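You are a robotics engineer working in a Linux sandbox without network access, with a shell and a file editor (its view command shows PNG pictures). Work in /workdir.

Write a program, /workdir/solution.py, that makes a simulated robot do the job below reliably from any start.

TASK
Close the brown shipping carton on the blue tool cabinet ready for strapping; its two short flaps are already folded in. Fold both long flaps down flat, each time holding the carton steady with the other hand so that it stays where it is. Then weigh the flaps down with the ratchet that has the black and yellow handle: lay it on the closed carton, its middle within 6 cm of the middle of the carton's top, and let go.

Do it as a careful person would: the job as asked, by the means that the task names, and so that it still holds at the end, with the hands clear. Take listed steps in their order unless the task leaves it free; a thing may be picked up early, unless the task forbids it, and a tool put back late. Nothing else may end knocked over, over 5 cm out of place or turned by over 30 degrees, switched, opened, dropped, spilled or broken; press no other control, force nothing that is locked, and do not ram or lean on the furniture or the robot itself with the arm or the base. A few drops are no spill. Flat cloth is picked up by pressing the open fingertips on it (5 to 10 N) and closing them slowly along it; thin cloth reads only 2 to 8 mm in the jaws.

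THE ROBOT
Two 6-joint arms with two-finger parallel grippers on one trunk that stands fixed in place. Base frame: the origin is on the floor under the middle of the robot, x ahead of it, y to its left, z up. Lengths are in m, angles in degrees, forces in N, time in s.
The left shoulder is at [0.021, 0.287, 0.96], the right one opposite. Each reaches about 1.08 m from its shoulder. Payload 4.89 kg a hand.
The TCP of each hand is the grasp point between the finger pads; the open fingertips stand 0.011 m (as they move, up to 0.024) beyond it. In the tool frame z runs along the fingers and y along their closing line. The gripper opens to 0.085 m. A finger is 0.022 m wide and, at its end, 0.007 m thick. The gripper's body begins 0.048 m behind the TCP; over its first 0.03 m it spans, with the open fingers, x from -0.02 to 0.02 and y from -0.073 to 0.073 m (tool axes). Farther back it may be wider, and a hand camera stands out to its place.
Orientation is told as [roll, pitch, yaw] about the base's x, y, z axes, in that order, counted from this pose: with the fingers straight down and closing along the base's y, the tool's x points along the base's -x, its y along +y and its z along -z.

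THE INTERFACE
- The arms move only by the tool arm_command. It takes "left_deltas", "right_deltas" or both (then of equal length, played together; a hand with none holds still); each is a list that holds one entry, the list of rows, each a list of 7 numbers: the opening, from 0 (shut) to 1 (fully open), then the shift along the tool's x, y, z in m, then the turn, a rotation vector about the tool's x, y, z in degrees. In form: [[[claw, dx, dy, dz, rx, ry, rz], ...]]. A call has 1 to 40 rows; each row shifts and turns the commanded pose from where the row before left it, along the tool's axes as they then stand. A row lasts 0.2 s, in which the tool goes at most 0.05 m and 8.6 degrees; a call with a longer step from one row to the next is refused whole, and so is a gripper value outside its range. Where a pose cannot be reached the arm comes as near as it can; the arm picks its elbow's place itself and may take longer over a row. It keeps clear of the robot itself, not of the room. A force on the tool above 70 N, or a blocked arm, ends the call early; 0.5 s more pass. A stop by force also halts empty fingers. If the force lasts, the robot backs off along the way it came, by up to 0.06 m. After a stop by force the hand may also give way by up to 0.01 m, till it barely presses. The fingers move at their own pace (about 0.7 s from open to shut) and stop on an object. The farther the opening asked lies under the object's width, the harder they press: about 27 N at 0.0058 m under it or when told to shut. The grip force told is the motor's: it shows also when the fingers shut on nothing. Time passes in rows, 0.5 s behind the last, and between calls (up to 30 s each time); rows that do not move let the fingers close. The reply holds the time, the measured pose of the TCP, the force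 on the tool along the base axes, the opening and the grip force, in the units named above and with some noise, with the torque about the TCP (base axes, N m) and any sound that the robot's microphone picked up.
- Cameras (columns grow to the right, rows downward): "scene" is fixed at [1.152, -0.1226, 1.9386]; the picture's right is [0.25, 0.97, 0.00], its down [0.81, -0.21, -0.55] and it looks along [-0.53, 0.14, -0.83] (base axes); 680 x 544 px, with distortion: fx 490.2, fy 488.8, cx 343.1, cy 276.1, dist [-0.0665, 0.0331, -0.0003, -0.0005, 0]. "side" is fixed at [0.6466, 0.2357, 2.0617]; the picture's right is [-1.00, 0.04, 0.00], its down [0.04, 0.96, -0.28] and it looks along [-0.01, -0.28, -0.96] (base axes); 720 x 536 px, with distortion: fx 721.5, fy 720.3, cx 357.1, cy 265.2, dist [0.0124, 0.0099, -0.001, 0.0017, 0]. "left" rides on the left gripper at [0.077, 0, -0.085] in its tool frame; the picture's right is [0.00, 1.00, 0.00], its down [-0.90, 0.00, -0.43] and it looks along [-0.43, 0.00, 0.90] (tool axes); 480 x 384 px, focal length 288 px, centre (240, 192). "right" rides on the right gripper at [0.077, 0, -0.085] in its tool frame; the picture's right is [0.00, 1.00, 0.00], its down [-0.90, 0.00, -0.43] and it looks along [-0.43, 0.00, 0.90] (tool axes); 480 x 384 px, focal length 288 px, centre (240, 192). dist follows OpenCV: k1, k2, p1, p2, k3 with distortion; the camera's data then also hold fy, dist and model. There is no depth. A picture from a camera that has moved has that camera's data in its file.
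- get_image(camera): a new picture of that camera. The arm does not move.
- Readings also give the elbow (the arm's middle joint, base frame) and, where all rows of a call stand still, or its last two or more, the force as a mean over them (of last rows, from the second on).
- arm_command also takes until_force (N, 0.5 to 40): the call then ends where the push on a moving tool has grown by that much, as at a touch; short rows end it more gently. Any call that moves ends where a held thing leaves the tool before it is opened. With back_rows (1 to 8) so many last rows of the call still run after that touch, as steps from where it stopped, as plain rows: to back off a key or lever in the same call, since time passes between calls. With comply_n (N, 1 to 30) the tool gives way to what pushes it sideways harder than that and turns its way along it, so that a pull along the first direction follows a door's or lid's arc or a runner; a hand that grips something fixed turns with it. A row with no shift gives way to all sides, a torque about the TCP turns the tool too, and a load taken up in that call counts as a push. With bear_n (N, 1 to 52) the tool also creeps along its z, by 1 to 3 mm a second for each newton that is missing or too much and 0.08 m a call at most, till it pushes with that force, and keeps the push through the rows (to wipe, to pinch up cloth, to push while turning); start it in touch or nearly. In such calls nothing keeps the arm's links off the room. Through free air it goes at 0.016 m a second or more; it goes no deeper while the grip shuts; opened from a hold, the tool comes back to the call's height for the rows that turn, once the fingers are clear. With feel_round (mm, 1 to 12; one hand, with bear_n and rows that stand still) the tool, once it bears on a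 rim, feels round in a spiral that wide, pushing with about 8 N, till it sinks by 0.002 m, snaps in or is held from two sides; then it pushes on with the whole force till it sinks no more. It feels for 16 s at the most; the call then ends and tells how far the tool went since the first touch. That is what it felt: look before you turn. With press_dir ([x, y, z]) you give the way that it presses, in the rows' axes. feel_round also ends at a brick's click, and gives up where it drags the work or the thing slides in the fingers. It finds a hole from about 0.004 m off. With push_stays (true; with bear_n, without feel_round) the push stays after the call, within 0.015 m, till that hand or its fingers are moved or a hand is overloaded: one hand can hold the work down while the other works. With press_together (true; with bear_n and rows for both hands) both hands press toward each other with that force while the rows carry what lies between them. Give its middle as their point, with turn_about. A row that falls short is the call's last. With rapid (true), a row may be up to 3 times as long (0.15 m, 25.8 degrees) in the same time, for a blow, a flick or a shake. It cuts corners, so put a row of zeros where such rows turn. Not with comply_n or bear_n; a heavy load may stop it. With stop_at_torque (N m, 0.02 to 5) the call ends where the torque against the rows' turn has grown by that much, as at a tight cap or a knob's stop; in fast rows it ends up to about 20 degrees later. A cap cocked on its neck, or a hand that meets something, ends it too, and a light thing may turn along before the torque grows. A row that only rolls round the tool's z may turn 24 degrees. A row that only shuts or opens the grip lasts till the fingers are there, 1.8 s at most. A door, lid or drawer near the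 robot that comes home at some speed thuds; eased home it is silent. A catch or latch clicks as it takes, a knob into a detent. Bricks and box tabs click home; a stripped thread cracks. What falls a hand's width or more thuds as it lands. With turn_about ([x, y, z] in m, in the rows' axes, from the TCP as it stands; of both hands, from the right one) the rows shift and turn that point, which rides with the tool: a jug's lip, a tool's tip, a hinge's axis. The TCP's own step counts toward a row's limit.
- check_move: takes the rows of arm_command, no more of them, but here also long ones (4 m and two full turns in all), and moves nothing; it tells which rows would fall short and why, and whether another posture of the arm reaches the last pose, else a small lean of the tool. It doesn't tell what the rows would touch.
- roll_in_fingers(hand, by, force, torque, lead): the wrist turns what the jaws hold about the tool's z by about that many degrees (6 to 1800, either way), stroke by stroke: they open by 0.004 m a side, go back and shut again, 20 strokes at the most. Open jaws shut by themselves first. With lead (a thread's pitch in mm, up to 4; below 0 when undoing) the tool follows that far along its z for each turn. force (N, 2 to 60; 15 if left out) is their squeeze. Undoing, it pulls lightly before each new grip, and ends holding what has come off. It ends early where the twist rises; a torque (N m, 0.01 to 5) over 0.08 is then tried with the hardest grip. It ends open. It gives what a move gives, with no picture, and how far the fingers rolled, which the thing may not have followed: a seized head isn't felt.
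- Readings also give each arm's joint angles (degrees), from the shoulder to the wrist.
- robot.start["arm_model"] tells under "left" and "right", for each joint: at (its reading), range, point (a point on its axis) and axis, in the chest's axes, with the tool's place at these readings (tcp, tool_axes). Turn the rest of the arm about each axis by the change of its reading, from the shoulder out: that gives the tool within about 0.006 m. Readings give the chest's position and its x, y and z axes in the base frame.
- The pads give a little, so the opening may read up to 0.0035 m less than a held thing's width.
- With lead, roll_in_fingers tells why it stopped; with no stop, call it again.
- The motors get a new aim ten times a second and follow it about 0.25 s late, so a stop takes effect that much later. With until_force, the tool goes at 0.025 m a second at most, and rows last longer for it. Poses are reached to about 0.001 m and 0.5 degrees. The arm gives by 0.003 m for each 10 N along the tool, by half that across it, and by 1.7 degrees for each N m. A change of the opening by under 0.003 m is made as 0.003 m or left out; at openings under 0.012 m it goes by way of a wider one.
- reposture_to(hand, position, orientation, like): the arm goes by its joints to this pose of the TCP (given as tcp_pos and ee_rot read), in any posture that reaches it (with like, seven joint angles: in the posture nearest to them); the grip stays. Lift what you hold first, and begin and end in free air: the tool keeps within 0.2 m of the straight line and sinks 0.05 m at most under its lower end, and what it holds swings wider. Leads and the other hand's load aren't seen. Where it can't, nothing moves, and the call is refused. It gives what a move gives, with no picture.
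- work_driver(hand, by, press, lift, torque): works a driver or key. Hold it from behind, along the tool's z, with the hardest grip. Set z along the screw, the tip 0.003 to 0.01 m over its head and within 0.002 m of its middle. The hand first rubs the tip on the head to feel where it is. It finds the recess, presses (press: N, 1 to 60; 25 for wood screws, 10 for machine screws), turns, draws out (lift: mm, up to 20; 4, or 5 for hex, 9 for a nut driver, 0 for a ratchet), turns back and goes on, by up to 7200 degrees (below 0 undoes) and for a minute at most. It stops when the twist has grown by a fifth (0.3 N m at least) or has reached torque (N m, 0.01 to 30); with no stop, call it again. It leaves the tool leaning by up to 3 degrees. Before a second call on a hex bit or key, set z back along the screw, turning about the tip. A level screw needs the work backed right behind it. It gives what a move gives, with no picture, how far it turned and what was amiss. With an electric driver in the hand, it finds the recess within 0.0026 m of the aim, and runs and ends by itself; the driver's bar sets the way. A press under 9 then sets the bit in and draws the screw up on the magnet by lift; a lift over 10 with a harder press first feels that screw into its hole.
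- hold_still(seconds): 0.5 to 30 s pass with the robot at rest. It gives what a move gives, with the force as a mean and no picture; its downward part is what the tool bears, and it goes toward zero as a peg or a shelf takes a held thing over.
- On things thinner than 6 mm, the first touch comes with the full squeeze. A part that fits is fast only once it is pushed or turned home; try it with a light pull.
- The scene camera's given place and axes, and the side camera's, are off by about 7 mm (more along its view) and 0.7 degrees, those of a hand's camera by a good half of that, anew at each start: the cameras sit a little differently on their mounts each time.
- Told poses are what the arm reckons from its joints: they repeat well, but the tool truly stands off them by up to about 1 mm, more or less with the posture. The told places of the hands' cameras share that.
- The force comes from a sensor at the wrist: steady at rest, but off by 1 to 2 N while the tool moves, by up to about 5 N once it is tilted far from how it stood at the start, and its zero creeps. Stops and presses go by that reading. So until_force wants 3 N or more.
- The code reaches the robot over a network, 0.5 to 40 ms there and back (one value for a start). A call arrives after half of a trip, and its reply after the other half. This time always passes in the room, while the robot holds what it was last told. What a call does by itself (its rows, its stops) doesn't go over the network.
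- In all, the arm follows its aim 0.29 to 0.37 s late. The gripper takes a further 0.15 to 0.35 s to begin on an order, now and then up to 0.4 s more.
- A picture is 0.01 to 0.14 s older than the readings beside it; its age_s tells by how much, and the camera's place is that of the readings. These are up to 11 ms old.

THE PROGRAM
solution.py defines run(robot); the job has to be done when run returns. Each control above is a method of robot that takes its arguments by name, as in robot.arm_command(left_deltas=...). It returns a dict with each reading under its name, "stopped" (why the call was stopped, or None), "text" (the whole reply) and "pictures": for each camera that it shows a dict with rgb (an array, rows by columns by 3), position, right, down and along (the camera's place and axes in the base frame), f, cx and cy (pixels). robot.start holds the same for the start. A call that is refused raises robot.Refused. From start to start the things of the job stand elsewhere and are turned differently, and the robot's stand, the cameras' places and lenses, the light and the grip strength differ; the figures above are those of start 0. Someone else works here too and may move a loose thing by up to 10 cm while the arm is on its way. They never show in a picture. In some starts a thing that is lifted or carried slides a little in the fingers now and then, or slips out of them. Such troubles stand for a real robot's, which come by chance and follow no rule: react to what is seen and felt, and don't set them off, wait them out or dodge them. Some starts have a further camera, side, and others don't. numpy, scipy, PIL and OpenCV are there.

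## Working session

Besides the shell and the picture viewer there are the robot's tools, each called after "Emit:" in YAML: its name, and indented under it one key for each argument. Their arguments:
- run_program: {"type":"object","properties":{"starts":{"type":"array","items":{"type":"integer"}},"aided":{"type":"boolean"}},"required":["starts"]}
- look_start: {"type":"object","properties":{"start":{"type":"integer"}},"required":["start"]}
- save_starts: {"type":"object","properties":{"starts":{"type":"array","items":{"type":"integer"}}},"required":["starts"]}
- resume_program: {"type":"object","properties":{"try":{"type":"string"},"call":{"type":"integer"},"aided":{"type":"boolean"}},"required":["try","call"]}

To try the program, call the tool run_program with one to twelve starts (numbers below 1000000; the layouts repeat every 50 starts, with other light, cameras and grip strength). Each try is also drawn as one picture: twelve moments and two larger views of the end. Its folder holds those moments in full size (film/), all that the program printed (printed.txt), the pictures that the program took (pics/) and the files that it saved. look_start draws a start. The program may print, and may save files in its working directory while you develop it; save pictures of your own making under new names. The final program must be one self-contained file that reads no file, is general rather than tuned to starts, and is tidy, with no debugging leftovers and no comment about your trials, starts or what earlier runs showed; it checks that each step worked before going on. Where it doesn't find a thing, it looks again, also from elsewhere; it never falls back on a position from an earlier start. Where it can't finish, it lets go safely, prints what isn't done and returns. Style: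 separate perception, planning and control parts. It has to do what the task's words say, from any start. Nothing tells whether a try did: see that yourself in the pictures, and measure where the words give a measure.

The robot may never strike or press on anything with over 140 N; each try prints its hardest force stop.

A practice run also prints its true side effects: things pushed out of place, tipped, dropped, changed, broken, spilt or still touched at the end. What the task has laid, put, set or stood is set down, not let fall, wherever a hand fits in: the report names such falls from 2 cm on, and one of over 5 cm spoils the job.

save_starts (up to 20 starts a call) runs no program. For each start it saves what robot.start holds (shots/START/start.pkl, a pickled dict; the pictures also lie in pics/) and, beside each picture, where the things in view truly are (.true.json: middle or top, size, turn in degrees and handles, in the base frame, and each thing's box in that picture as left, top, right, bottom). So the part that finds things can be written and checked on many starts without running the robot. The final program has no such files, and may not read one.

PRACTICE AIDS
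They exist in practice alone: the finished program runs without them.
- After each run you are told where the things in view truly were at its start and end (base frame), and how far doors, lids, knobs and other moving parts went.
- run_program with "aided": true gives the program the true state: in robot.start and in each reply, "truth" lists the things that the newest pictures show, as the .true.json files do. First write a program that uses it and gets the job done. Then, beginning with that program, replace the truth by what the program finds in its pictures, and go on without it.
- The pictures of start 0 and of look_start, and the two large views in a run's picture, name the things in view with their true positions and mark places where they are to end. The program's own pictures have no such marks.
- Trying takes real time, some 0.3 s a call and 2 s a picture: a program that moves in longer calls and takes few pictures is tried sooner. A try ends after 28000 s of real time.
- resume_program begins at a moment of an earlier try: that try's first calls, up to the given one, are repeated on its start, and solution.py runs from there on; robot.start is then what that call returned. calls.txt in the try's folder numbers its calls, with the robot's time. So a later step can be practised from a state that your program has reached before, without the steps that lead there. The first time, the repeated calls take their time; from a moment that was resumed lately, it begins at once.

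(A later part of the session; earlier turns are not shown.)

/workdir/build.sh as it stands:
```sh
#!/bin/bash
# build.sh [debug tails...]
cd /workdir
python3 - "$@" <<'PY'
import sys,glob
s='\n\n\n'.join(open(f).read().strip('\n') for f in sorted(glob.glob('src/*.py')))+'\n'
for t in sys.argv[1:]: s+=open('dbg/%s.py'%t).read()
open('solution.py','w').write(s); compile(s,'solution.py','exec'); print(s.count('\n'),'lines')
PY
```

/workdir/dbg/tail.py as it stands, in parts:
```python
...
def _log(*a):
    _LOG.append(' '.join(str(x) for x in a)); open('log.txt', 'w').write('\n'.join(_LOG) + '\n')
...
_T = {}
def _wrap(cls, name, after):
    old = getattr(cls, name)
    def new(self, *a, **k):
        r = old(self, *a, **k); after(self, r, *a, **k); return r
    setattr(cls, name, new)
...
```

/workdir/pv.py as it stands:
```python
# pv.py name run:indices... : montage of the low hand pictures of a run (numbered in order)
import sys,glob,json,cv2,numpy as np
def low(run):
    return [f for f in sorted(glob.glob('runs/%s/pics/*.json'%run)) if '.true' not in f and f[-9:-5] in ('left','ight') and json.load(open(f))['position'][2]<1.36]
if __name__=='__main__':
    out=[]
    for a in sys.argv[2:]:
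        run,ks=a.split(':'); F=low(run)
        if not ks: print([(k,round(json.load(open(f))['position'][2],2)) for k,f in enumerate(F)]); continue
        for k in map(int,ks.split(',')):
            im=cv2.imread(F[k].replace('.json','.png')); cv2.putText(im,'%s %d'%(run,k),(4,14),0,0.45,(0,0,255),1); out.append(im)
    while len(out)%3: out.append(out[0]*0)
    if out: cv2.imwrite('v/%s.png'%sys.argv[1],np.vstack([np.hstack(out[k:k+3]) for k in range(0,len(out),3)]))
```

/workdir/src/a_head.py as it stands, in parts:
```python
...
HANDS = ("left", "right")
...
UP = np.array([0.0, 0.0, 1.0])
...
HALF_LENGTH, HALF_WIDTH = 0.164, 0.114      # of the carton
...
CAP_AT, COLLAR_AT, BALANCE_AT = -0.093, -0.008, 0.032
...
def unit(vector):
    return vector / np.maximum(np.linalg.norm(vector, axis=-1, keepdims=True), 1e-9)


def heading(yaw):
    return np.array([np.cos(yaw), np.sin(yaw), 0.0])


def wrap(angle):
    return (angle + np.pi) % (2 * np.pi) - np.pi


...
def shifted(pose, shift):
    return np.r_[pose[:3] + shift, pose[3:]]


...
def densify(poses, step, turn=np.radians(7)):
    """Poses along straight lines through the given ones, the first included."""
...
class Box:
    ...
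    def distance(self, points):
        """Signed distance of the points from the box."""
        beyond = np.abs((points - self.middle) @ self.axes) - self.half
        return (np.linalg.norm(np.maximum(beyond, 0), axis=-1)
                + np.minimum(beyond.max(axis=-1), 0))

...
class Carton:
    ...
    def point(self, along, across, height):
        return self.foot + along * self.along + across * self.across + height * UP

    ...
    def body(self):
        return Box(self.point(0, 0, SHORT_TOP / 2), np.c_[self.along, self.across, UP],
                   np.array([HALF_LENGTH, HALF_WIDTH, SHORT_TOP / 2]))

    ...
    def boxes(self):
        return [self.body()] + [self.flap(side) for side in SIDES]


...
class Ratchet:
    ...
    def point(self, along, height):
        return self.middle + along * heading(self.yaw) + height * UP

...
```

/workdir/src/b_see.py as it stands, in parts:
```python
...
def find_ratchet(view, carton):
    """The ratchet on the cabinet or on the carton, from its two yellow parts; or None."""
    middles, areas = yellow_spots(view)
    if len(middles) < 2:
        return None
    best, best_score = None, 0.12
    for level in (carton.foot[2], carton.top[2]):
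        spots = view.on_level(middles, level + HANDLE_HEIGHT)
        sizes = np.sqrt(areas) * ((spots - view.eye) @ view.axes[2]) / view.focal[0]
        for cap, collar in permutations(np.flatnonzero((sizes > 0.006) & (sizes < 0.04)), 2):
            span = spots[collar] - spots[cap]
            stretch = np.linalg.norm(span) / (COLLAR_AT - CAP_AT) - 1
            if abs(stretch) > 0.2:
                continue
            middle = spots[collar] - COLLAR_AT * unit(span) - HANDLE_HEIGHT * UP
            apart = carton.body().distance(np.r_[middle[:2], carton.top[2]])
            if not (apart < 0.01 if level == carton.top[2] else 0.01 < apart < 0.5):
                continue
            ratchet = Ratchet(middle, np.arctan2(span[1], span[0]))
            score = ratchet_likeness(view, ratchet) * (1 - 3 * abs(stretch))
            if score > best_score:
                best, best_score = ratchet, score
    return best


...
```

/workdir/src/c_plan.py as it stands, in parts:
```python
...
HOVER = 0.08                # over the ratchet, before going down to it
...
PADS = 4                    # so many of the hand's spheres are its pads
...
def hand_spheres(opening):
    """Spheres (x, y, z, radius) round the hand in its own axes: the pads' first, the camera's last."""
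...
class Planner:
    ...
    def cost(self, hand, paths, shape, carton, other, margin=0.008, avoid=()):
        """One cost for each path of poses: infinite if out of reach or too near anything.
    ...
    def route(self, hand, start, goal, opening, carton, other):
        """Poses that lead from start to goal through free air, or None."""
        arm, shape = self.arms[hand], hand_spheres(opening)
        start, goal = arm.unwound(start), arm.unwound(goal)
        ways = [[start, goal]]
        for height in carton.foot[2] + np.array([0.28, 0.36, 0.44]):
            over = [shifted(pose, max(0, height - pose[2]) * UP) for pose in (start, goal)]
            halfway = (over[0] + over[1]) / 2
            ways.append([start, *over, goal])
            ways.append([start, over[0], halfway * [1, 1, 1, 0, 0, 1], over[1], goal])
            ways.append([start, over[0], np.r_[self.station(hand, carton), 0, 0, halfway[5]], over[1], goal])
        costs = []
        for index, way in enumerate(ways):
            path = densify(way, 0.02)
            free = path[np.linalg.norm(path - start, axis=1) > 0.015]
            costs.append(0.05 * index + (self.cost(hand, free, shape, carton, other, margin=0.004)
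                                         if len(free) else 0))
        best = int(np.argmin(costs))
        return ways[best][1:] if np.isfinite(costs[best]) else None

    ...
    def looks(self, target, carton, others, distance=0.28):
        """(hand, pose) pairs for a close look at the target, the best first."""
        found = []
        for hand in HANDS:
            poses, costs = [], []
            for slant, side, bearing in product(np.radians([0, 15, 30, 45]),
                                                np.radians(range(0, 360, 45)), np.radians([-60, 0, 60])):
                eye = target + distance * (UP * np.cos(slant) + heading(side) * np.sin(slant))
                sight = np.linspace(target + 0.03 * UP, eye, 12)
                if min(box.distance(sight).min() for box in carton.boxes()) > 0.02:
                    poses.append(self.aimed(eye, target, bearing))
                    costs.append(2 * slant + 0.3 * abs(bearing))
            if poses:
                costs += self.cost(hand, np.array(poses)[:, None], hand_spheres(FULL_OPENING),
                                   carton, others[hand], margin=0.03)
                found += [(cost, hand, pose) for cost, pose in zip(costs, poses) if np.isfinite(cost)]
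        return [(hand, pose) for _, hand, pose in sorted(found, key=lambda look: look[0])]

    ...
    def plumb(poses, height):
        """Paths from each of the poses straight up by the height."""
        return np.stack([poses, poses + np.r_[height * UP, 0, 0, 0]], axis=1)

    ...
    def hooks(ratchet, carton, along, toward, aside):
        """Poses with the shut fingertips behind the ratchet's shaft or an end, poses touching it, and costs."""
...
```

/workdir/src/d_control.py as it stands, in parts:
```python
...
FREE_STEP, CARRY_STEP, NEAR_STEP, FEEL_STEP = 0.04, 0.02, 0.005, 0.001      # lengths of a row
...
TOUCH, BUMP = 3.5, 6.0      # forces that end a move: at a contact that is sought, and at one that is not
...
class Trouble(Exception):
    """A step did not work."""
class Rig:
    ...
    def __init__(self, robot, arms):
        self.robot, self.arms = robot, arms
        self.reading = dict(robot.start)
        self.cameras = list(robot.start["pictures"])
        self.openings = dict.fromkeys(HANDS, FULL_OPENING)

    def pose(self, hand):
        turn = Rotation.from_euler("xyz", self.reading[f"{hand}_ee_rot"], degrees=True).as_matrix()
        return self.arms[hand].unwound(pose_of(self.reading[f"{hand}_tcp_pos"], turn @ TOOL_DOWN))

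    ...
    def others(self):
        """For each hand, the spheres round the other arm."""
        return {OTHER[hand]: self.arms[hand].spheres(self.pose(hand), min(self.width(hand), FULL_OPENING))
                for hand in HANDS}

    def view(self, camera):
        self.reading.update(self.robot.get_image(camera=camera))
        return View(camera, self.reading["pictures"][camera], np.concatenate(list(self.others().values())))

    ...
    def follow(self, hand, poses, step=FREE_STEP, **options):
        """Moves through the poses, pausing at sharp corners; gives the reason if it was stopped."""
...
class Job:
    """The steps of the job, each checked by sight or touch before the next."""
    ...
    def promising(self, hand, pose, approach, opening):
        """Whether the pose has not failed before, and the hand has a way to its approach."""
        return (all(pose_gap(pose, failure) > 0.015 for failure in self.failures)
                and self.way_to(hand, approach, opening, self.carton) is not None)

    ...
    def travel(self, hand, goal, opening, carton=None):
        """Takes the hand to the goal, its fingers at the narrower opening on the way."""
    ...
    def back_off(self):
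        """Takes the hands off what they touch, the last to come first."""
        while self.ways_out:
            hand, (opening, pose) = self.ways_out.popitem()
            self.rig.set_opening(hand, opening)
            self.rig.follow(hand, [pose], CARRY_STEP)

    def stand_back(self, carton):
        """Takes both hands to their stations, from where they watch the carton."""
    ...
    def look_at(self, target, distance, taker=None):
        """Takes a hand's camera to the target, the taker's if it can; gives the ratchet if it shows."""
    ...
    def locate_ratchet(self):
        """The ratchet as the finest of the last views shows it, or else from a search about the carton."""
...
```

Emit:
run_program:
  starts: [9,21,23]
  aided: true

```text
start 9: the program ran to its end; ended at 305 s after 154 calls; force stops 0; side effects: none; picture: runs/020_start9/film.png
truly, at the start (base frame, m): empty shipping carton middle [0.605, -0.219, 1.051], turned -86.0 degrees; empty shipping carton front flap middle [0.525, -0.224, 1.192], turned to -35.2 degrees (shut -90.0, open 60.0); empty shipping carton back flap middle [0.685, -0.214, 1.192], turned to -35.2 degrees (shut -90.0, open 60.0); ratchet middle [0.545, 0.095, 0.976], turned -69.0 degrees; empty shipping carton left flap middle [0.598, -0.113, 1.142], turned to -90.0 degrees (shut -90.0, open 60.0); empty shipping carton right flap middle [0.612, -0.325, 1.142], turned to -90.0 degrees (shut -90.0, open 60.0); aluminium block middle [0.609, -0.279, 1.016], turned -176.0 degrees; aluminium block middle [0.601, -0.159, 1.016], turned -176.0 degrees
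truly, at the end (base frame, m): empty shipping carton middle [0.606, -0.222, 1.051], turned -86.0 degrees; empty shipping carton front flap middle [0.549, -0.226, 1.147], turned to -90.0 degrees (shut -90.0, open 60.0); empty shipping carton back flap middle [0.662, -0.218, 1.147], turned to -90.0 degrees (shut -90.0, open 60.0); ratchet middle [0.603, -0.219, 1.165], turned -175.0 degrees; empty shipping carton right flap middle [0.613, -0.328, 1.142], turned to -90.0 degrees (shut -90.0, open 60.0); empty shipping carton left flap middle [0.598, -0.116, 1.142], turned to -90.0 degrees (shut -90.0, open 60.0)
truly, parts that move: empty shipping carton front flap turns from -90 (shut) to 60 (open) degrees: -35.2 at the start, -90 to -35.2 on the way, -90 at the end; empty shipping carton back flap turns from -90 (shut) to 60 (open) degrees: -35.2 at the start, -90 to -35.2 on the way, -90 at the end; empty shipping carton left flap turns from -90 (shut) to 60 (open) degrees: -90 at the start, -90 to -90 on the way, -90 at the end; empty shipping carton right flap turns from -90 (shut) to 60 (open) degrees: -90 at the start, -90 to -90 on the way, -90 at the end; top tool cabinet drawer slides from 0 (shut) to 375 (open) mm: 0 at the start, 0 to 0 on the way, 0 at the end; second tool cabinet drawer slides from 0 (shut) to 375 (open) mm: 0 at the start, 0 to 0 on the way, 0 at the end
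Setback: test wall.
Setback: test wall.
Done: the carton is closed and the ratchet lies on it.

start 21: the program ran to its end; ended at 267 s after 131 calls; force stops 0; side effects: none; picture: runs/020_start21/film.png
truly, at the start (base frame, m): empty shipping carton middle [0.609, -0.159, 1.051], turned -102.0 degrees; empty shipping carton front flap middle [0.531, -0.142, 1.192], turned to -35.2 degrees (shut -90.0, open 60.0); empty shipping carton back flap middle [0.687, -0.176, 1.192], turned to -35.2 degrees (shut -90.0, open 60.0); ratchet middle [0.554, 0.174, 0.976], turned -137.0 degrees; empty shipping carton right flap middle [0.587, -0.262, 1.142], turned to -90.0 degrees (shut -90.0, open 60.0); empty shipping carton left flap middle [0.631, -0.055, 1.142], turned to -90.0 degrees (shut -90.0, open 60.0); aluminium block middle [0.596, -0.217, 1.016], turned 168.0 degrees; aluminium block middle [0.622, -0.1, 1.016], turned 168.0 degrees
truly, at the end (base frame, m): empty shipping carton middle [0.61, -0.16, 1.051], turned -102.0 degrees; empty shipping carton front flap middle [0.555, -0.148, 1.147], turned to -90.0 degrees (shut -90.0, open 60.0); empty shipping carton back flap middle [0.665, -0.172, 1.147], turned to -90.0 degrees (shut -90.0, open 60.0); ratchet middle [0.669, 0.085, 0.976], turned -13.0 degrees; spanner middle [0.8, 0.077, 0.964], turned 90.0 degrees; empty shipping carton left flap middle [0.633, -0.057, 1.142], turned to -90.0 degrees (shut -90.0, open 60.0); top tool cabinet drawer middle [0.729, -0.05, 0.872], slid to 0.0 (shut 0.0, open 0.375); second tool cabinet drawer middle [0.729, -0.05, 0.779], slid to 0.0 (shut 0.0, open 0.375); empty shipping carton right flap middle [0.587, -0.264, 1.142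], turned to -90.0 degrees (shut -90.0, open 60.0); third tool cabinet drawer middle [0.729, -0.05, 0.685], slid to 0.0 (shut 0.0, open 0.375)
truly, parts that move: empty shipping carton front flap turns from -90 (shut) to 60 (open) degrees: -35.2 at the start, -90 to -35.2 on the way, -90 at the end; empty shipping carton back flap turns from -90 (shut) to 60 (open) degrees: -35.2 at the start, -90 to -35.2 on the way, -90 at the end; empty shipping carton right flap turns from -90 (shut) to 60 (open) degrees: -90 at the start, -90 to -90 on the way, -90 at the end; empty shipping carton left flap turns from -90 (shut) to 60 (open) degrees: -90 at the start, -90 to -90 on the way, -90 at the end; top tool cabinet drawer slides from 0 (shut) to 375 (open) mm: 0 at the start, 0 to 0 on the way, 0 at the end; second tool cabinet drawer slides from 0 (shut) to 375 (open) mm: 0 at the start, 0 to 0 on the way, 0 at the end; third tool cabinet drawer slides from 0 (shut) to 375 (open) mm: 0 at the start, 0 to 0 on the way, 0 at the end; spray bottle trigger turns from 0 (shut) to 20 (open) degrees: -0 at the start, -0 to -0 on the way, -0 at the end
Setback: the ratchet does not show where it lay.
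Setback: test wall.
Setback: there is no clear way for the right hand.
Setback: there is no clear way for the right hand.
Setback: there is no clear way for the right hand.
Setback: there is no clear way for the right hand.
Setback: there is no clear way for the right hand.
Setback: there is no clear way for the right hand.
Setback: there is no clear way for the right hand.
Setback: there is no clear way for the right hand.
Setback: there is no clear way for the right hand.
Setback: there is no clear way for the right hand.
Setback: there is no clear way for the right hand.
Setback: there is no clear way for the right hand.
Setback: there is no clear way for the right hand.
Setback: there is no clear way for the right hand.
Not done: the flaps are down, but the ratchet has not been laid in the middle of the top.

start 23: the program ran to its end; ended at 284 s after 142 calls; force stops 0; side effects: none; picture: runs/020_start23/film.png
truly, at the start (base frame, m): empty shipping carton middle [0.72, -0.158, 1.051], turned -87.0 degrees; empty shipping carton front flap middle [0.64, -0.161, 1.192], turned to -35.2 degrees (shut -90.0, open 60.0); empty shipping carton back flap middle [0.8, -0.154, 1.192], turned to -35.2 degrees (shut -90.0, open 60.0); ratchet middle [0.637, 0.189, 0.976], turned -36.0 degrees; empty shipping carton left flap middle [0.715, -0.052, 1.142], turned to -90.0 degrees (shut -90.0, open 60.0); empty shipping carton right flap middle [0.725, -0.264, 1.142], turned to -90.0 degrees (shut -90.0, open 60.0)
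truly, at the end (base frame, m): empty shipping carton middle [0.72, -0.16, 1.051], turned -87.0 degrees; empty shipping carton front flap middle [0.664, -0.163, 1.147], turned to -90.0 degrees (shut -90.0, open 60.0); empty shipping carton back flap middle [0.777, -0.158, 1.147], turned to -90.0 degrees (shut -90.0, open 60.0); ratchet middle [0.721, -0.161, 1.165], turned 3.0 degrees
truly, parts that move: empty shipping carton front flap turns from -90 (shut) to 60 (open) degrees: -35.2 at the start, -90 to -35.2 on the way, -90 at the end; empty shipping carton back flap turns from -90 (shut) to 60 (open) degrees: -35.2 at the start, -90 to -35.2 on the way, -90 at the end; empty shipping carton left flap turns from -90 (shut) to 60 (open) degrees: -90 at the start, -90 to -90 on the way, -90 at the end; empty shipping carton right flap turns from -90 (shut) to 60 (open) degrees: -90 at the start, -90 to -90 on the way, -90 at the end; top tool cabinet drawer slides from 0 (shut) to 375 (open) mm: 0 at the start, 0 to 0 on the way, 0 at the end
Setback: there is no clear way for the right hand.
Setback: the ratchet slipped out of the fingers.
Done: the carton is closed and the ratchet lies on it.
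```

```bash
cd /workdir && python3 lg.py 020 | cut -d'|' -f3 | cut -c1-400; grep -B14 -m1 "no clear way" runs/020_start21/log.txt | cut -c1-200; echo;  grep -B8 -A3 -m1 "no clear way" runs/020_start23/log.txt | cut -c1-200
```

```text
 l t45 seat 3,1 F 5.3,7.4 >1.9,8.4 lv 0.0 R[ 1.4 1.7 -0.5] c0.7 c1.2 **wall 0.081 rel yaw -179 0 **test wall. R[ 2.9 1.4 -0.1] c1.0 c1.2 **wall 0.078 rel yaw -4 0 **test wall. R[-2.5 0.6 -0.2] c3.3 c4.0 **Done: the carton is closed and the rat
 l t45 seat -2,-0 F 5.2,6.6 >2.9,8.3 lv 0.2 R[-0.7 -6. 0.3] c67.9 **the ratchet does not show where it lay R[ 5.2 -4.5 -0.2] c3.0 c1.2 **wall 0.074 rel yaw -5 0 **test wall. R[-3. 1.3 0.3] c2.2 c2.3 **there is no clear way for the right ha **there is no clear way for the right ha **there is no clear way for the right ha **there is no clear way for the right ha **there is no clear way for the right
 l t45 seat -1,1 F 4.4,7.2 >1.3,9.2 lv 0.3 R[ 3.5 -2.2 0.1] c1.5 c3.8 **there is no clear way for the right ha R[-0.8 0.8 -0.1] c1.4 c1.9 **the ratchet slipped out of the fingers R[-0.6 1.6 0.3] c1.2 c1.8 **Done: the carton is closed and the rat
    [236] play right 16  [ 634.2  106.4 1125.5] [-14.3 -20.   52.5] w 85.1 F [-0.7, -1.5, -0.1] o [0.1, 0.1, 0.7] 0.0 
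  ratchet right (array([670.5,  70.8, 960.2]), '163') err [-3.   1.3  0.3]
    [239] play right 4  [ 634.2  106.1 1125.8] [-14.2 -20.1  52.5] w 41.9 F [-0.3, -1.9, 0.1] o [0.3, -0.1, 0.9] 0.0 
    [242] play right 15  [ 640.5   82.3 1067.3] [ -7.9   2.5 -16.8] w 41.9 F [0.8, -0.2, -0.2] o [0.2, 0.2, 0.2] 0.1 
    [245] play right 9 [6.0] [ 640.5   82.4 1027.8] [ -7.5   2.4 -16.8] w 41.9 F [-0.3, -0.3, 0.1] o [0.0, 0.3, 0.2] 0.0 
  collar 2.2
    [248] play right 10 [6.0] [640.7  82.  988.4] [ -7.5   2.4 -16.8] w 41.9 F [0.2, -0.8, 0.7] o [0.2, 0.1, 0.1] 0.0 
  collar 2.3
    [250] play right 4  [640.7  82.1 988.6] [ -7.5   2.4 -16.8] w 16.5 F [-0.6, 0.2, 0.7] o [0.1, 0.0, 0.2] 0.0 
    [258] play right 38  [ 696.2   75.4 1016.5] [  7.5  -1.8 167.9] w 16.5 F [-0.3, -0.2, -3.0] o [-0.1, -0.5, 0.9] 0.0 
    [260] play right 5 [6.0] [696.4  75.6 999.9] [  7.8  -1.6 167.9] w 16.5 F [-0.4, -1.3, -2.7] o [-0.3, -0.5, 1.0] 0.2 
    [263] play right 26 [3.5] [696.6  76.5 988.6] [  7.8  -1.7 167.6] w 16.5 F [-0.2, -0.3, -2.2] o [-0.3, -0.4, 0.9] 0.1 stopped in row 15 (right hand): the force on the tool changed by as mu
    [265] play right 4  [696.6  76.5 988.6] [  7.8  -1.7 167.6] w 42.2 F [-0.1, 0.0, -0.6] o [-0.2, -0.3, 0.5] 0.1 
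    [267] play right 5  [ 695.4   74.6 1068.1] [  7.8  -1.7 167.6] w 42.2 F [-0.6, -0.8, -0.5] o [-0.7, -0.7, 0.4] 0.1 
PRINT Setback: there is no clear way for the right hand.

    [166] play right 9 [6.0] [657.7 171.3 987.6] [-14.2 -19.5 -36.2] w 42.0 F [0.9, 0.3, -0.4] o [-1.8, -1.1, 0.9] 0.2 
  collar 3.8
    [168] play right 4  [657.8 171.4 988.3] [-14.4 -19.3 -35.8] w 15.0 F [1.5, -0.2, 1.5] o [-1.7, -1.0, 0.9] 0.0 
    [171] play right 15  [ 735.    90.1 1021.7] [  1.1 -24.3   2.1] w 15.0 F [-0.3, 0.6, -3.5] o [-1.5, -0.5, 0.9] 0.1 
    [173] play right 6 [6.0] [ 737.8   91.  1024.8] [  1.8 -25.5   2. ] w 15.0 F [0.3, 0.6, -3.1] o [-2.1, -0.5, 1.2] 0.0 stopped in row 6 (right hand): the arm was blocked (forearm on somethi
    [176] play right 40 [3.5] [ 738.8   91.2 1028.7] [  2.3 -26.5   1.8] w 15.0 F [-0.2, 0.8, -3.1] o [-1.6, -0.8, 1.1] 0.1 stopped in row 13 (right hand): the arm was blocked (forearm on someth
    [178] play right 4  [ 738.6   91.2 1029.1] [  2.2 -26.4   1.8] w 41.6 F [-0.1, 1.0, -0.8] o [-2.1, -1.0, 1.4] 0.1 
    [179] play right 3  [ 736.8   88.7 1062.4] [  1.2 -23.9   2.5] w 41.6 F [0.0, 0.9, -1.4] o [-2.0, -0.8, 0.9] 0.0 
PRINT Setback: there is no clear way for the right hand.
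    [184] play right 24  [ 389.6 -337.8 1448.3] [ 19.2 -35.6  28.3] w 41.6 F [0.2, 1.6, -1.1] o [-2.1, -1.3, 0.9] 0.1 
    [186] play right 4  [ 389.6 -337.8 1448.3] [ 19.1 -35.6  28.2] w 84.7 F [0.0, 1.5, -1.2] o [-2.0, -1.2, 1.1] 0.0 
[186] survey True [ 721.6 -161.1  960.3] 92.7 [0. 0.] agr 0.98 err [ 1.6 -1.1  0.3 -0.3] [-90.0, -90.0, -90.0, -90.0] F [[-2.0, -1.2, 1.1], [0.0, 1.5, -1.2]]
```

```bash
cd /workdir && python3 - <<'E'
s=open('src/c_plan.py').read()
old=s[s.index("            path = densify(way, 0.02)\n            free ="):s.index("        best = int(np.argmin(costs))\n        return ways[best]")]
new='''            strains = self.cost(hand, densify(way, 0.02)[:, None], shape, carton, other, margin=0.004)
            cramped = max(1, np.argmax(np.isfinite(strains)))
            costs.append(0.05 * index + cramped + strains[cramped:].max() if index or cramped == 1 else np.inf)
'''
s=s.replace(old,new)
s=s.replace('''"""Poses that lead from start to goal through free air, or None."""''','''"""Poses that lead from start to goal through free air, or None. A cramped start is left upward."""''')
open('src/c_plan.py','w').write(s)
E
cat > dbg/wall.py <<'E'

_WALLS = [0.011]
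_choose = Job.choose_transfer
def _wall_choose(self):
    """test: pushes the ratchet against the carton's wall"""
    if not _WALLS: return _choose(self)
    d = _WALLS.pop(0); rig, c, P = self.rig, self.carton, self.planner
    r = self.look_at(self.locate_ratchet().middle, 0.28)
    v = r.middle - c.foot; a, b = v @ c.along / HALF_LENGTH, v @ c.across / HALF_WIDTH
    n, h = (np.sign(a) * c.along, HALF_LENGTH) if abs(a) > abs(b) else (np.sign(b) * c.across, HALF_WIDTH)
    aside = heading(r.yaw + np.pi / 2); aside = aside * np.sign(aside @ n)
    behind, touching, eff = P.hooks(r, c, BALANCE_AT - 0.008, -aside, aside)
    stroke = -n * ((r.point(BALANCE_AT, 0) - c.foot) @ n - h - d)
    paths = np.concatenate([P.plumb(p, HOVER) for p in (behind, touching + np.r_[stroke, 0, 0, 0])], axis=1)
    best = min([(cost, hand, k) for hand in HANDS for k, cost in enumerate(eff + P.cost(hand, paths, hand_spheres(0)[PADS:], c, rig.others()[hand], margin=0))
                if np.isfinite(cost) and self.promising(hand, behind[k], shifted(behind[k], HOVER * UP), 0.0)])
    _, hand, k = best; hover = shifted(behind[k], HOVER * UP)
    self.travel(hand, hover, 0.0); rig.follow(hand, [behind[k]], NEAR_STEP, until_force=BUMP)
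    rig.follow(hand, [touching[k], shifted(touching[k], stroke)], NEAR_STEP, until_force=7.0)
    self.ways_out[hand] = (0.0, shifted(rig.pose(hand), 0.08 * UP + 0.02 * n)); self.back_off(); self.stand_back(c)
    rig.view('side'); t = _T.get('ratchet', {})
    _log('PRINT wall', '%.3f' % c.body().distance(np.r_[t['centre'][:2], 1.05]), 'rel yaw %.0f' % np.degrees(wrap(np.radians(t['yaw']) - np.arctan2(n[1], n[0]) - np.pi / 2)), t.get('tilt'))
    raise Trouble("test wall")
Job.choose_transfer = _wall_choose
_wrap(Job, 'rake', lambda job, r, k: _log('PRINT rake', k.hand[0], 'lean %.0f' % np.degrees(np.hypot(*k.behind[3:5])), 'cos %.1f' % (unit(k.stroke) @ k.toward), 'len %.0f' % (1000 * np.linalg.norm(k.stroke))))
E
./build.sh tail wall
```

```text
1415 lines
```

Emit:
run_program:
  starts: [64,74,77,89]
  aided: true

```text
start 64: the program ran to its end; ended at 209 s after 117 calls; force stops 0; side effects: none; picture: runs/021_start64/film.png
truly, at the start (base frame, m): empty shipping carton middle [0.65, -0.175, 1.051], turned 180.0 degrees; empty shipping carton front flap middle [0.65, -0.095, 1.192], turned to -35.2 degrees (shut -90.0, open 60.0); empty shipping carton back flap middle [0.65, -0.255, 1.192], turned to -35.2 degrees (shut -90.0, open 60.0); ratchet middle [0.569, 0.085, 0.976], turned 13.0 degrees; empty shipping carton right flap middle [0.544, -0.175, 1.142], turned to -90.0 degrees (shut -90.0, open 60.0); aluminium block middle [0.59, -0.175, 1.016], turned 90.0 degrees; empty shipping carton left flap middle [0.756, -0.175, 1.142], turned to -90.0 degrees (shut -90.0, open 60.0)
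truly, at the end (base frame, m): empty shipping carton middle [0.653, -0.175, 1.051], turned 180.0 degrees; empty shipping carton front flap middle [0.653, -0.119, 1.147], turned to -90.0 degrees (shut -90.0, open 60.0); empty shipping carton back flap middle [0.653, -0.232, 1.147], turned to -90.0 degrees (shut -90.0, open 60.0); ratchet middle [0.655, -0.173, 1.165], turned 90.0 degrees; empty shipping carton right flap middle [0.547, -0.175, 1.142], turned to -90.0 degrees (shut -90.0, open 60.0)
truly, parts that move: empty shipping carton front flap turns from -90 (shut) to 60 (open) degrees: -35.2 at the start, -90 to -35.2 on the way, -90 at the end; empty shipping carton back flap turns from -90 (shut) to 60 (open) degrees: -35.2 at the start, -90 to -35.2 on the way, -90 at the end; empty shipping carton right flap turns from -90 (shut) to 60 (open) degrees: -90 at the start, -90 to -90 on the way, -90 at the end; empty shipping carton left flap turns from -90 (shut) to 60 (open) degrees: -90 at the start, -90 to -90 on the way, -90 at the end; top tool cabinet drawer slides from 0 (shut) to 375 (open) mm: 0 at the start, 0 to 0 on the way, 0 at the end
Setback: test wall.
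Done: the carton is closed and the ratchet lies on it.

start 74: the program ran to its end; ended at 258 s after 132 calls; force stops 0; side effects: none; picture: runs/021_start74/film.png
truly, at the start (base frame, m): empty shipping carton middle [0.752, -0.156, 1.051], turned -88.0 degrees; empty shipping carton front flap middle [0.672, -0.158, 1.192], turned to -35.2 degrees (shut -90.0, open 60.0); empty shipping carton back flap middle [0.832, -0.153, 1.192], turned to -35.2 degrees (shut -90.0, open 60.0); ratchet middle [0.65, 0.222, 0.976], turned 12.0 degrees; empty shipping carton left flap middle [0.749, -0.05, 1.142], turned to -90.0 degrees (shut -90.0, open 60.0)
truly, at the end (base frame, m): empty shipping carton middle [0.753, -0.157, 1.051], turned -88.0 degrees; empty shipping carton front flap middle [0.697, -0.159, 1.147], turned to -90.0 degrees (shut -90.0, open 60.0); empty shipping carton back flap middle [0.81, -0.156, 1.147], turned to -90.0 degrees (shut -90.0, open 60.0); ratchet middle [0.744, -0.156, 1.165], turned 141.0 degrees
truly, parts that move: empty shipping carton front flap turns from -90 (shut) to 60 (open) degrees: -35.2 at the start, -90 to -35.2 on the way, -90 at the end; empty shipping carton back flap turns from -90 (shut) to 60 (open) degrees: -35.2 at the start, -90 to -35.2 on the way, -90 at the end; empty shipping carton left flap turns from -90 (shut) to 60 (open) degrees: -90 at the start, -90 to -90 on the way, -90 at the end; top tool cabinet drawer slides from 0 (shut) to 375 (open) mm: 0 at the start, 0 to 0 on the way, 0 at the end; empty shipping carton right flap turns from -90 (shut) to 60 (open) degrees: -90 at the start, -90 to -90 on the way, -90 at the end; second tool cabinet drawer slides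 from 0 (shut) to 375 (open) mm: 0 at the start, 0 to 0 on the way, 0 at the end; third tool cabinet drawer slides from 0 (shut) to 375 (open) mm: 0 at the start, 0 to 0 on the way, 0 at the end; spray bottle trigger turns from 0 (shut) to 20 (open) degrees: -0 at the start, -0 to -0 on the way, -0 at the end
Setback: test wall.
Setback: the ratchet does not show where it lay.
Done: the carton is closed and the ratchet lies on it.

start 77: the program ran to its end; ended at 185 s after 149 calls; force stops 0; side effects: none; picture: runs/021_start77/film.png
truly, at the start (base frame, m): empty shipping carton middle [0.848, 0.058, 1.051], turned -166.0 degrees; empty shipping carton front flap middle [0.828, 0.135, 1.192], turned to -35.2 degrees (shut -90.0, open 60.0); empty shipping carton back flap middle [0.868, -0.02, 1.192], turned to -35.2 degrees (shut -90.0, open 60.0); ratchet middle [0.884, -0.152, 0.976], turned 175.0 degrees
truly, at the end (base frame, m): empty shipping carton middle [0.85, 0.057, 1.051], turned -166.0 degrees; empty shipping carton front flap middle [0.836, 0.111, 1.147], turned to -90.0 degrees (shut -90.0, open 60.0); empty shipping carton back flap middle [0.864, 0.002, 1.147], turned to -90.0 degrees (shut -90.0, open 60.0); ratchet middle [0.867, -0.074, 0.976], turned -164.0 degrees
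truly, parts that move: empty shipping carton front flap turns from -90 (shut) to 60 (open) degrees: -35.2 at the start, -90 to -35.2 on the way, -90 at the end; empty shipping carton back flap turns from -90 (shut) to 60 (open) degrees: -35.2 at the start, -90 to -35.2 on the way, -90 at the end; empty shipping carton right flap turns from -90 (shut) to 60 (open) degrees: -90 at the start, -90 to -90 on the way, -90 at the end; top tool cabinet drawer slides from 0 (shut) to 375 (open) mm: 0 at the start, 0 to 0 on the way, 0 at the end; empty shipping carton left flap turns from -90 (shut) to 60 (open) degrees: -90 at the start, -90 to -90 on the way, -90 at the end; second tool cabinet drawer slides from 0 (shut) to 375 (open) mm: 0 at the start, 0 to 0 on the way, 0 at the end; third tool cabinet drawer slides from 0 (shut) to 375 (open) mm: 0 at the start, 0 to 0 on the way, 0 at the end
Setback: test wall.
Setback: the ratchet is not where it seemed to be.
Setback: the ratchet is not where it seemed to be.
Setback: the ratchet is not where it seemed to be.
Setback: the ratchet is not where it seemed to be.
Setback: the ratchet is not where it seemed to be.
Setback: the ratchet is not where it seemed to be.
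Setback: the ratchet is not where it seemed to be.
Setback: the ratchet is not where it seemed to be.
Setback: the ratchet is not where it seemed to be.
Setback: the ratchet is not where it seemed to be.
Setback: the ratchet is not where it seemed to be.
Setback: the ratchet is not where it seemed to be.
Setback: the ratchet is not where it seemed to be.
Setback: the ratchet is not where it seemed to be.
Setback: the ratchet is not where it seemed to be.
Not done: the flaps are down, but the ratchet has not been laid in the middle of the top.

start 89: the program ran to its end; ended at 189 s after 149 calls; force stops 0; side effects: none; picture: runs/021_start89/film.png
truly, at the start (base frame, m): empty shipping carton middle [0.612, -0.041, 1.051], turned -92.0 degrees; empty shipping carton front flap middle [0.532, -0.037, 1.192], turned to -35.2 degrees (shut -90.0, open 60.0); empty shipping carton back flap middle [0.692, -0.044, 1.192], turned to -35.2 degrees (shut -90.0, open 60.0); ratchet middle [0.63, 0.19, 0.976], turned -172.0 degrees; empty shipping carton right flap middle [0.607, -0.147, 1.142], turned to -90.0 degrees (shut -90.0, open 60.0); empty shipping carton left flap middle [0.617, 0.065, 1.142], turned to -90.0 degrees (shut -90.0, open 60.0); aluminium block middle [0.609, -0.101, 1.016], turned 178.0 degrees
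truly, at the end (base frame, m): empty shipping carton middle [0.614, -0.043, 1.051], turned -93.0 degrees; empty shipping carton front flap middle [0.557, -0.04, 1.147], turned to -90.0 degrees (shut -90.0, open 60.0); empty shipping carton back flap middle [0.67, -0.045, 1.147], turned to -90.0 degrees (shut -90.0, open 60.0); ratchet middle [0.629, 0.137, 0.976], turned 176.0 degrees; empty shipping carton right flap middle [0.609, -0.149, 1.142], turned to -90.0 degrees (shut -90.0, open 60.0); spray bottle trigger middle [0.476, 0.564, 1.105], turned to -0.0 degrees (shut 0.0, open 20.0)
truly, parts that move: empty shipping carton front flap turns from -90 (shut) to 60 (open) degrees: -35.2 at the start, -90 to -35.2 on the way, -90 at the end; empty shipping carton back flap turns from -90 (shut) to 60 (open) degrees: -35.2 at the start, -90 to -35.2 on the way, -90 at the end; empty shipping carton right flap turns from -90 (shut) to 60 (open) degrees: -90 at the start, -90 to -90 on the way, -90 at the end; empty shipping carton left flap turns from -90 (shut) to 60 (open) degrees: -90 at the start, -90 to -90 on the way, -90 at the end; spray bottle trigger turns from 0 (shut) to 20 (open) degrees: -0 at the start, -0 to -0 on the way, -0 at the end; top tool cabinet drawer slides from 0 (shut) to 375 (open) mm: 0 at the start, 0 to 0 on the way, 0 at the end; second tool cabinet drawer slides from 0 (shut) to 375 (open) mm: 0 at the start, 0 to 0 on the way, 0 at the end
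Setback: test wall.
Setback: the ratchet is not where it seemed to be.
Setback: the ratchet is not where it seemed to be.
Setback: the ratchet is not where it seemed to be.
Setback: the ratchet is not where it seemed to be.
Setback: the ratchet is not where it seemed to be.
Setback: the ratchet is not where it seemed to be.
Setback: the ratchet is not where it seemed to be.
Setback: the ratchet is not where it seemed to be.
Setback: the ratchet is not where it seemed to be.
Setback: the ratchet is not where it seemed to be.
Setback: the ratchet is not where it seemed to be.
Setback: the ratchet is not where it seemed to be.
Setback: the ratchet is not where it seemed to be.
Setback: the ratchet is not where it seemed to be.
Setback: the ratchet is not where it seemed to be.
Not done: the flaps are down, but the ratchet has not been laid in the middle of the top.
```

```bash
cd /workdir && python3 lg.py 021 | cut -d'|' -f3 | cut -c40-300; python3 - <<'E'
s=open('src/c_plan.py').read()
s=s.replace("""                sight = np.linspace(target + 0.03 * UP, eye, 12)
                if min(box.distance(sight).min() for box in carton.boxes()) > 0.02:""","""                sight, gaps = np.linspace(target + 0.03 * UP, eye, 12), np.linspace(-0.008, 0.05, 12)
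                if all(np.all(box.distance(sight) > gaps) for box in carton.boxes()):""")
open('src/c_plan.py','w').write(s)
s=open('src/b_see.py').read()
s=s.replace("else 0.01 < apart < 0.5","else 0.006 < apart < 0.5")
open('src/b_see.py','w').write(s)
E
./build.sh tail wall; grep -n "test wall" -B3 runs/021_start77/log.txt | cut -c1-150; for s in 77 89; do t=$(grep -B12 -m1 "PRINT wall" runs/021_start$s/log.txt | grep play | tail -1 | cut -c5-12); echo $s $t; done; tail -n +100 runs/021_start77/calls.txt | head -22 | tr '\n' ';'; echo;  tail -n +100 runs/021_start89/calls.txt | head -22 | tr '\n' ';'
```

```text
-0.3 R[-5.1 3. -0.1] **wall 0.086 rel yaw -133 0 **test wall. R[-1.8 -1.5 -0.3] c3.3 c3.0 **Done: the carton is closed and the rat
1.2 R[ 1.2 1.8 -0.1] **wall 0.126 rel yaw -118 0 **test wall. R[2.8 3.3 0.7] c5.1 cinf **the ratchet does not show where it lay R[2.1 3.4 0.7] c5.1 c4.1 **Done: the carton is closed and the rat
-1.2 R[ 1.1 -0.5 0.3] **wall 0.012 rel yaw -179 0 **test wall. **the ratchet is not where it seemed to  **the ratchet is not where it seemed to  **the ratchet is not where it seemed to  **the ratchet is not where it seemed to  **the ratchet is not where it seem
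0.6 R[-1.2 4. 0.3] **wall 0.018 rel yaw -1 0 **test wall. **the ratchet is not where it seemed to  **the ratchet is not where it seemed to  **the ratchet is not where it seemed to  **the ratchet is not where it seemed to  **the ratchet is not where it seemed to
1415 lines
71-    [169] play right 17  [ 387.2 -335.2 1461.3] [ 31.8 -38.2  39.7] w 0.0 F [-1.9, 0.6, 0.4] o [2.3, 0.4, 0.8] 0.1 
72-    [171] play right 4  [ 387.2 -335.4 1461.2] [ 31.9 -38.1  39.8] w 85.2 F [-1.8, 0.5, 0.6] o [2.7, 0.5, 1.3] 0.1 
73-PRINT wall 0.012 rel yaw -179 0
74:PRINT Setback: test wall.
77 [171] pl
89 [177] pl
100 172.8 s get_image;101 172.9 s get_image;102 173.3 s get_image;103 173.4 s get_image;104 173.5 s get_image;105 173.6 s get_image;106 174.0 s get_image;107 174.1 s get_image;108 174.2 s get_image;109 174.2 s get_image;110 174.7 s get_image;111 174.8 s get_image;112 174.9 s get_image;113 175.0 s get_image;114 175.8 s get_image;115 175.9 s get_image;116 176.0 s get_image;117 176.1 s get_image;118 176.9 s get_image;119 177.1 s get_image;120 177.2 s get_image;121 177.2 s get_image;
100 178.3 s get_image;101 178.3 s get_image;102 178.7 s get_image;103 178.8 s get_image;104 178.8 s get_image;105 178.9 s get_image;106 179.3 s get_image;107 179.4 s get_image;108 179.4 s get_image;109 179.5 s get_image;110 180.1 s get_image;111 180.2 s get_image;112 180.3 s get_image;113 180.4 s get_image;114 181.0 s get_image;115 181.1 s get_image;116 181.2 s get_image;117 181.2 s get_image;118 182.1 s get_image;119 182.2 s get_image;120 182.3 s get_image;121 182.3 s get_image;
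```

```bash
cd /workdir && grep -n arm_command runs/021_start77/calls.txt | tail -1; grep -n arm_command runs/021_start89/calls.txt | tail -1; python3 pv.py a 021_start74: ; python3 pv.py a 021_start74:5,6,7,8,9,10; cat >> dbg/rakelog.py <<'E'

_wrap(Job, 'rake', lambda job, r, k: _log('PRINT rake', k.hand[0], 'lean %.0f' % np.degrees(np.hypot(*k.behind[3:5])), 'cos %.1f' % (unit(k.stroke) @ k.toward), 'len %.0f' % (1000 * np.linalg.norm(k.stroke))))
E
./build.sh tail rakelog
```

```text
88:88 171.2 s arm_command
88:88 176.9 s arm_command
[(0, 1.21), (1, 1.18), (2, 1.24), (3, 1.2), (4, 1.24), (5, 1.24), (6, 1.05), (7, 1.01), (8, 1.24), (9, 1.07), (10, 1.03), (11, 1.26)]
1392 lines
```

View /workdir/v/a.png

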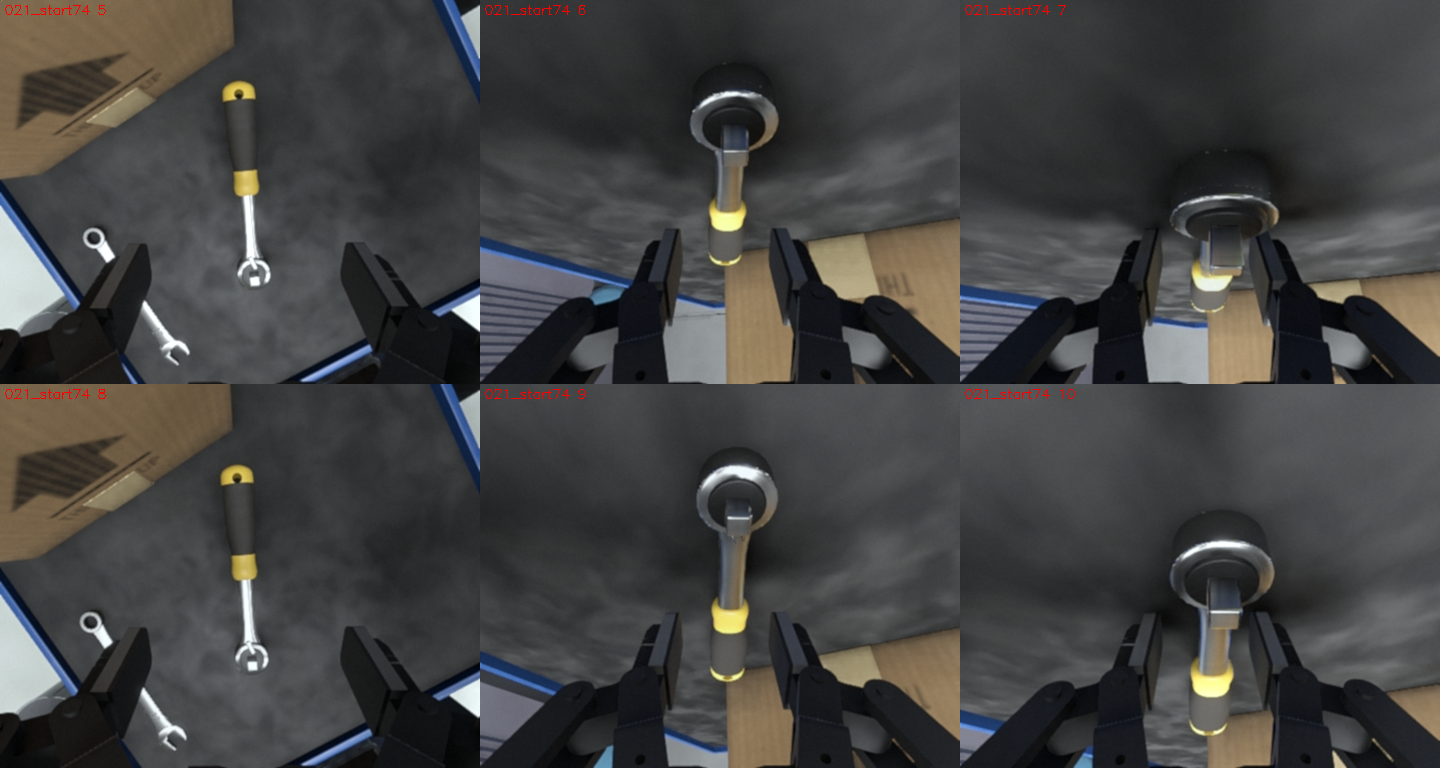

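Emit:
resume_program:
  try: "021_start77"
  call: 88
  aided: true

```text
start 77: the program ran to its end; ended at 455 s after 95 calls; force stops 0; side effects: none; picture: runs/022_start77/film.png
truly, at the start (base frame, m): empty shipping carton middle [0.848, 0.058, 1.051], turned -166.0 degrees; empty shipping carton front flap middle [0.828, 0.135, 1.192], turned to -35.2 degrees (shut -90.0, open 60.0); empty shipping carton back flap middle [0.868, -0.02, 1.192], turned to -35.2 degrees (shut -90.0, open 60.0); ratchet middle [0.884, -0.152, 0.976], turned 175.0 degrees
truly, at the end (base frame, m): empty shipping carton middle [0.85, 0.057, 1.051], turned -166.0 degrees; empty shipping carton front flap middle [0.836, 0.111, 1.147], turned to -90.0 degrees (shut -90.0, open 60.0); empty shipping carton back flap middle [0.864, 0.002, 1.147], turned to -90.0 degrees (shut -90.0, open 60.0); ratchet middle [0.867, -0.074, 0.976], turned -164.0 degrees
truly, parts that move: empty shipping carton front flap turns from -90 (shut) to 60 (open) degrees: -35.2 at the start, -90 to -35.2 on the way, -90 at the end; empty shipping carton back flap turns from -90 (shut) to 60 (open) degrees: -35.2 at the start, -90 to -35.2 on the way, -90 at the end; empty shipping carton right flap turns from -90 (shut) to 60 (open) degrees: -90 at the start, -90 to -90 on the way, -90 at the end; top tool cabinet drawer slides from 0 (shut) to 375 (open) mm: 0 at the start, 0 to 0 on the way, 0 at the end; empty shipping carton left flap turns from -90 (shut) to 60 (open) degrees: -90 at the start, -90 to -90 on the way, -90 at the end; second tool cabinet drawer slides from 0 (shut) to 375 (open) mm: 0 at the start, 0 to 0 on the way, 0 at the end; third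 tool cabinet drawer slides from 0 (shut) to 375 (open) mm: 0 at the start, 0 to 0 on the way, 0 at the end; fourth tool cabinet drawer slides from 0 (shut) to 375 (open) mm: 0 at the start, 0 to 0 on the way, 0 at the end
Setback: the carton is not to be seen.
Setback: the carton is not to be seen.
Setback: the carton is not to be seen.
Setback: the carton is not to be seen.
Setback: the carton is not to be seen.
Setback: the carton is not to be seen.
Setback: the carton is not to be seen.
Setback: the carton is not to be seen.
Setback: the carton is not to be seen.
Setback: the carton is not to be seen.
Setback: the carton is not to be seen.
Setback: the carton is not to be seen.
Setback: the carton is not to be seen.
Setback: the carton is not to be seen.
Setback: the carton is not to be seen.
Setback: the carton is not to be seen.
Not done: the long flaps are not both down, and the ratchet is not on the carton.
```

Emit:
resume_program:
  try: "021_start89"
  call: 88
  aided: true

```text
start 89: the program ran to its end; ended at 459 s after 95 calls; force stops 0; side effects: none; picture: runs/023_start89/film.png
truly, at the start (base frame, m): empty shipping carton middle [0.612, -0.041, 1.051], turned -92.0 degrees; empty shipping carton front flap middle [0.532, -0.037, 1.192], turned to -35.2 degrees (shut -90.0, open 60.0); empty shipping carton back flap middle [0.692, -0.044, 1.192], turned to -35.2 degrees (shut -90.0, open 60.0); ratchet middle [0.63, 0.19, 0.976], turned -172.0 degrees; empty shipping carton right flap middle [0.607, -0.147, 1.142], turned to -90.0 degrees (shut -90.0, open 60.0); empty shipping carton left flap middle [0.617, 0.065, 1.142], turned to -90.0 degrees (shut -90.0, open 60.0); aluminium block middle [0.609,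 -0.101, 1.016], turned 178.0 degrees
truly, at the end (base frame, m): empty shipping carton middle [0.614, -0.043, 1.051], turned -93.0 degrees; empty shipping carton front flap middle [0.557, -0.04, 1.147], turned to -90.0 degrees (shut -90.0, open 60.0); empty shipping carton back flap middle [0.67, -0.045, 1.147], turned to -90.0 degrees (shut -90.0, open 60.0); ratchet middle [0.629, 0.137, 0.976], turned 176.0 degrees; spray bottle trigger middle [0.476, 0.564, 1.105], turned to -0.0 degrees (shut 0.0, open 20.0); empty shipping carton right flap middle [0.609, -0.149, 1.142], turned to -90.0 degrees (shut -90.0, open 60.0)
truly, parts that move: empty shipping carton front flap turns from -90 (shut) to 60 (open) degrees: -35.2 at the start, -90 to -35.2 on the way, -90 at the end; empty shipping carton back flap turns from -90 (shut) to 60 (open) degrees: -35.2 at the start, -90 to -35.2 on the way, -90 at the end; empty shipping carton right flap turns from -90 (shut) to 60 (open) degrees: -90 at the start, -90 to -90 on the way, -90 at the end; empty shipping carton left flap turns from -90 (shut) to 60 (open) degrees: -90 at the start, -90 to -90 on the way, -90 at the end; top tool cabinet drawer slides from 0 (shut) to 375 (open) mm: 0 at the start, 0 to 0 on the way, 0 at the end; second tool cabinet drawer slides from 0 (shut) to 375 (open) mm: 0 at the start, 0 to 0 on the way, 0 at the end; spray bottle trigger turns from 0 (shut) to 20 (open) degrees: -0 at the start, -0 to -0 on the way, -0 at the end
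Setback: the carton is not to be seen.
Setback: the carton is not to be seen.
Setback: the carton is not to be seen.
Setback: the carton is not to be seen.
Setback: the carton is not to be seen.
Setback: the carton is not to be seen.
Setback: the carton is not to be seen.
Setback: the carton is not to be seen.
Setback: the carton is not to be seen.
Setback: the carton is not to be seen.
Setback: the carton is not to be seen.
Setback: the carton is not to be seen.
Setback: the carton is not to be seen.
Setback: the carton is not to be seen.
Setback: the carton is not to be seen.
Setback: the carton is not to be seen.
Not done: the long flaps are not both down, and the ratchet is not on the carton.
```

```bash
cd /workdir && grep -c get_image runs/022_start77/calls.txt; tail -n +89 runs/022_start77/calls.txt | grep -c get_image; sed -i 's/self.cameras = list(robot.start\["pictures"\])/self.cameras = sorted({"scene", *HANDS, *robot.start["pictures"]})/' src/d_control.py && grep -n "self.cameras" src/d_control.py && ./build.sh tail rakelog
```

```text
33
0
25:        self.cameras = sorted({"scene", *HANDS, *robot.start["pictures"]})
1392 lines
```

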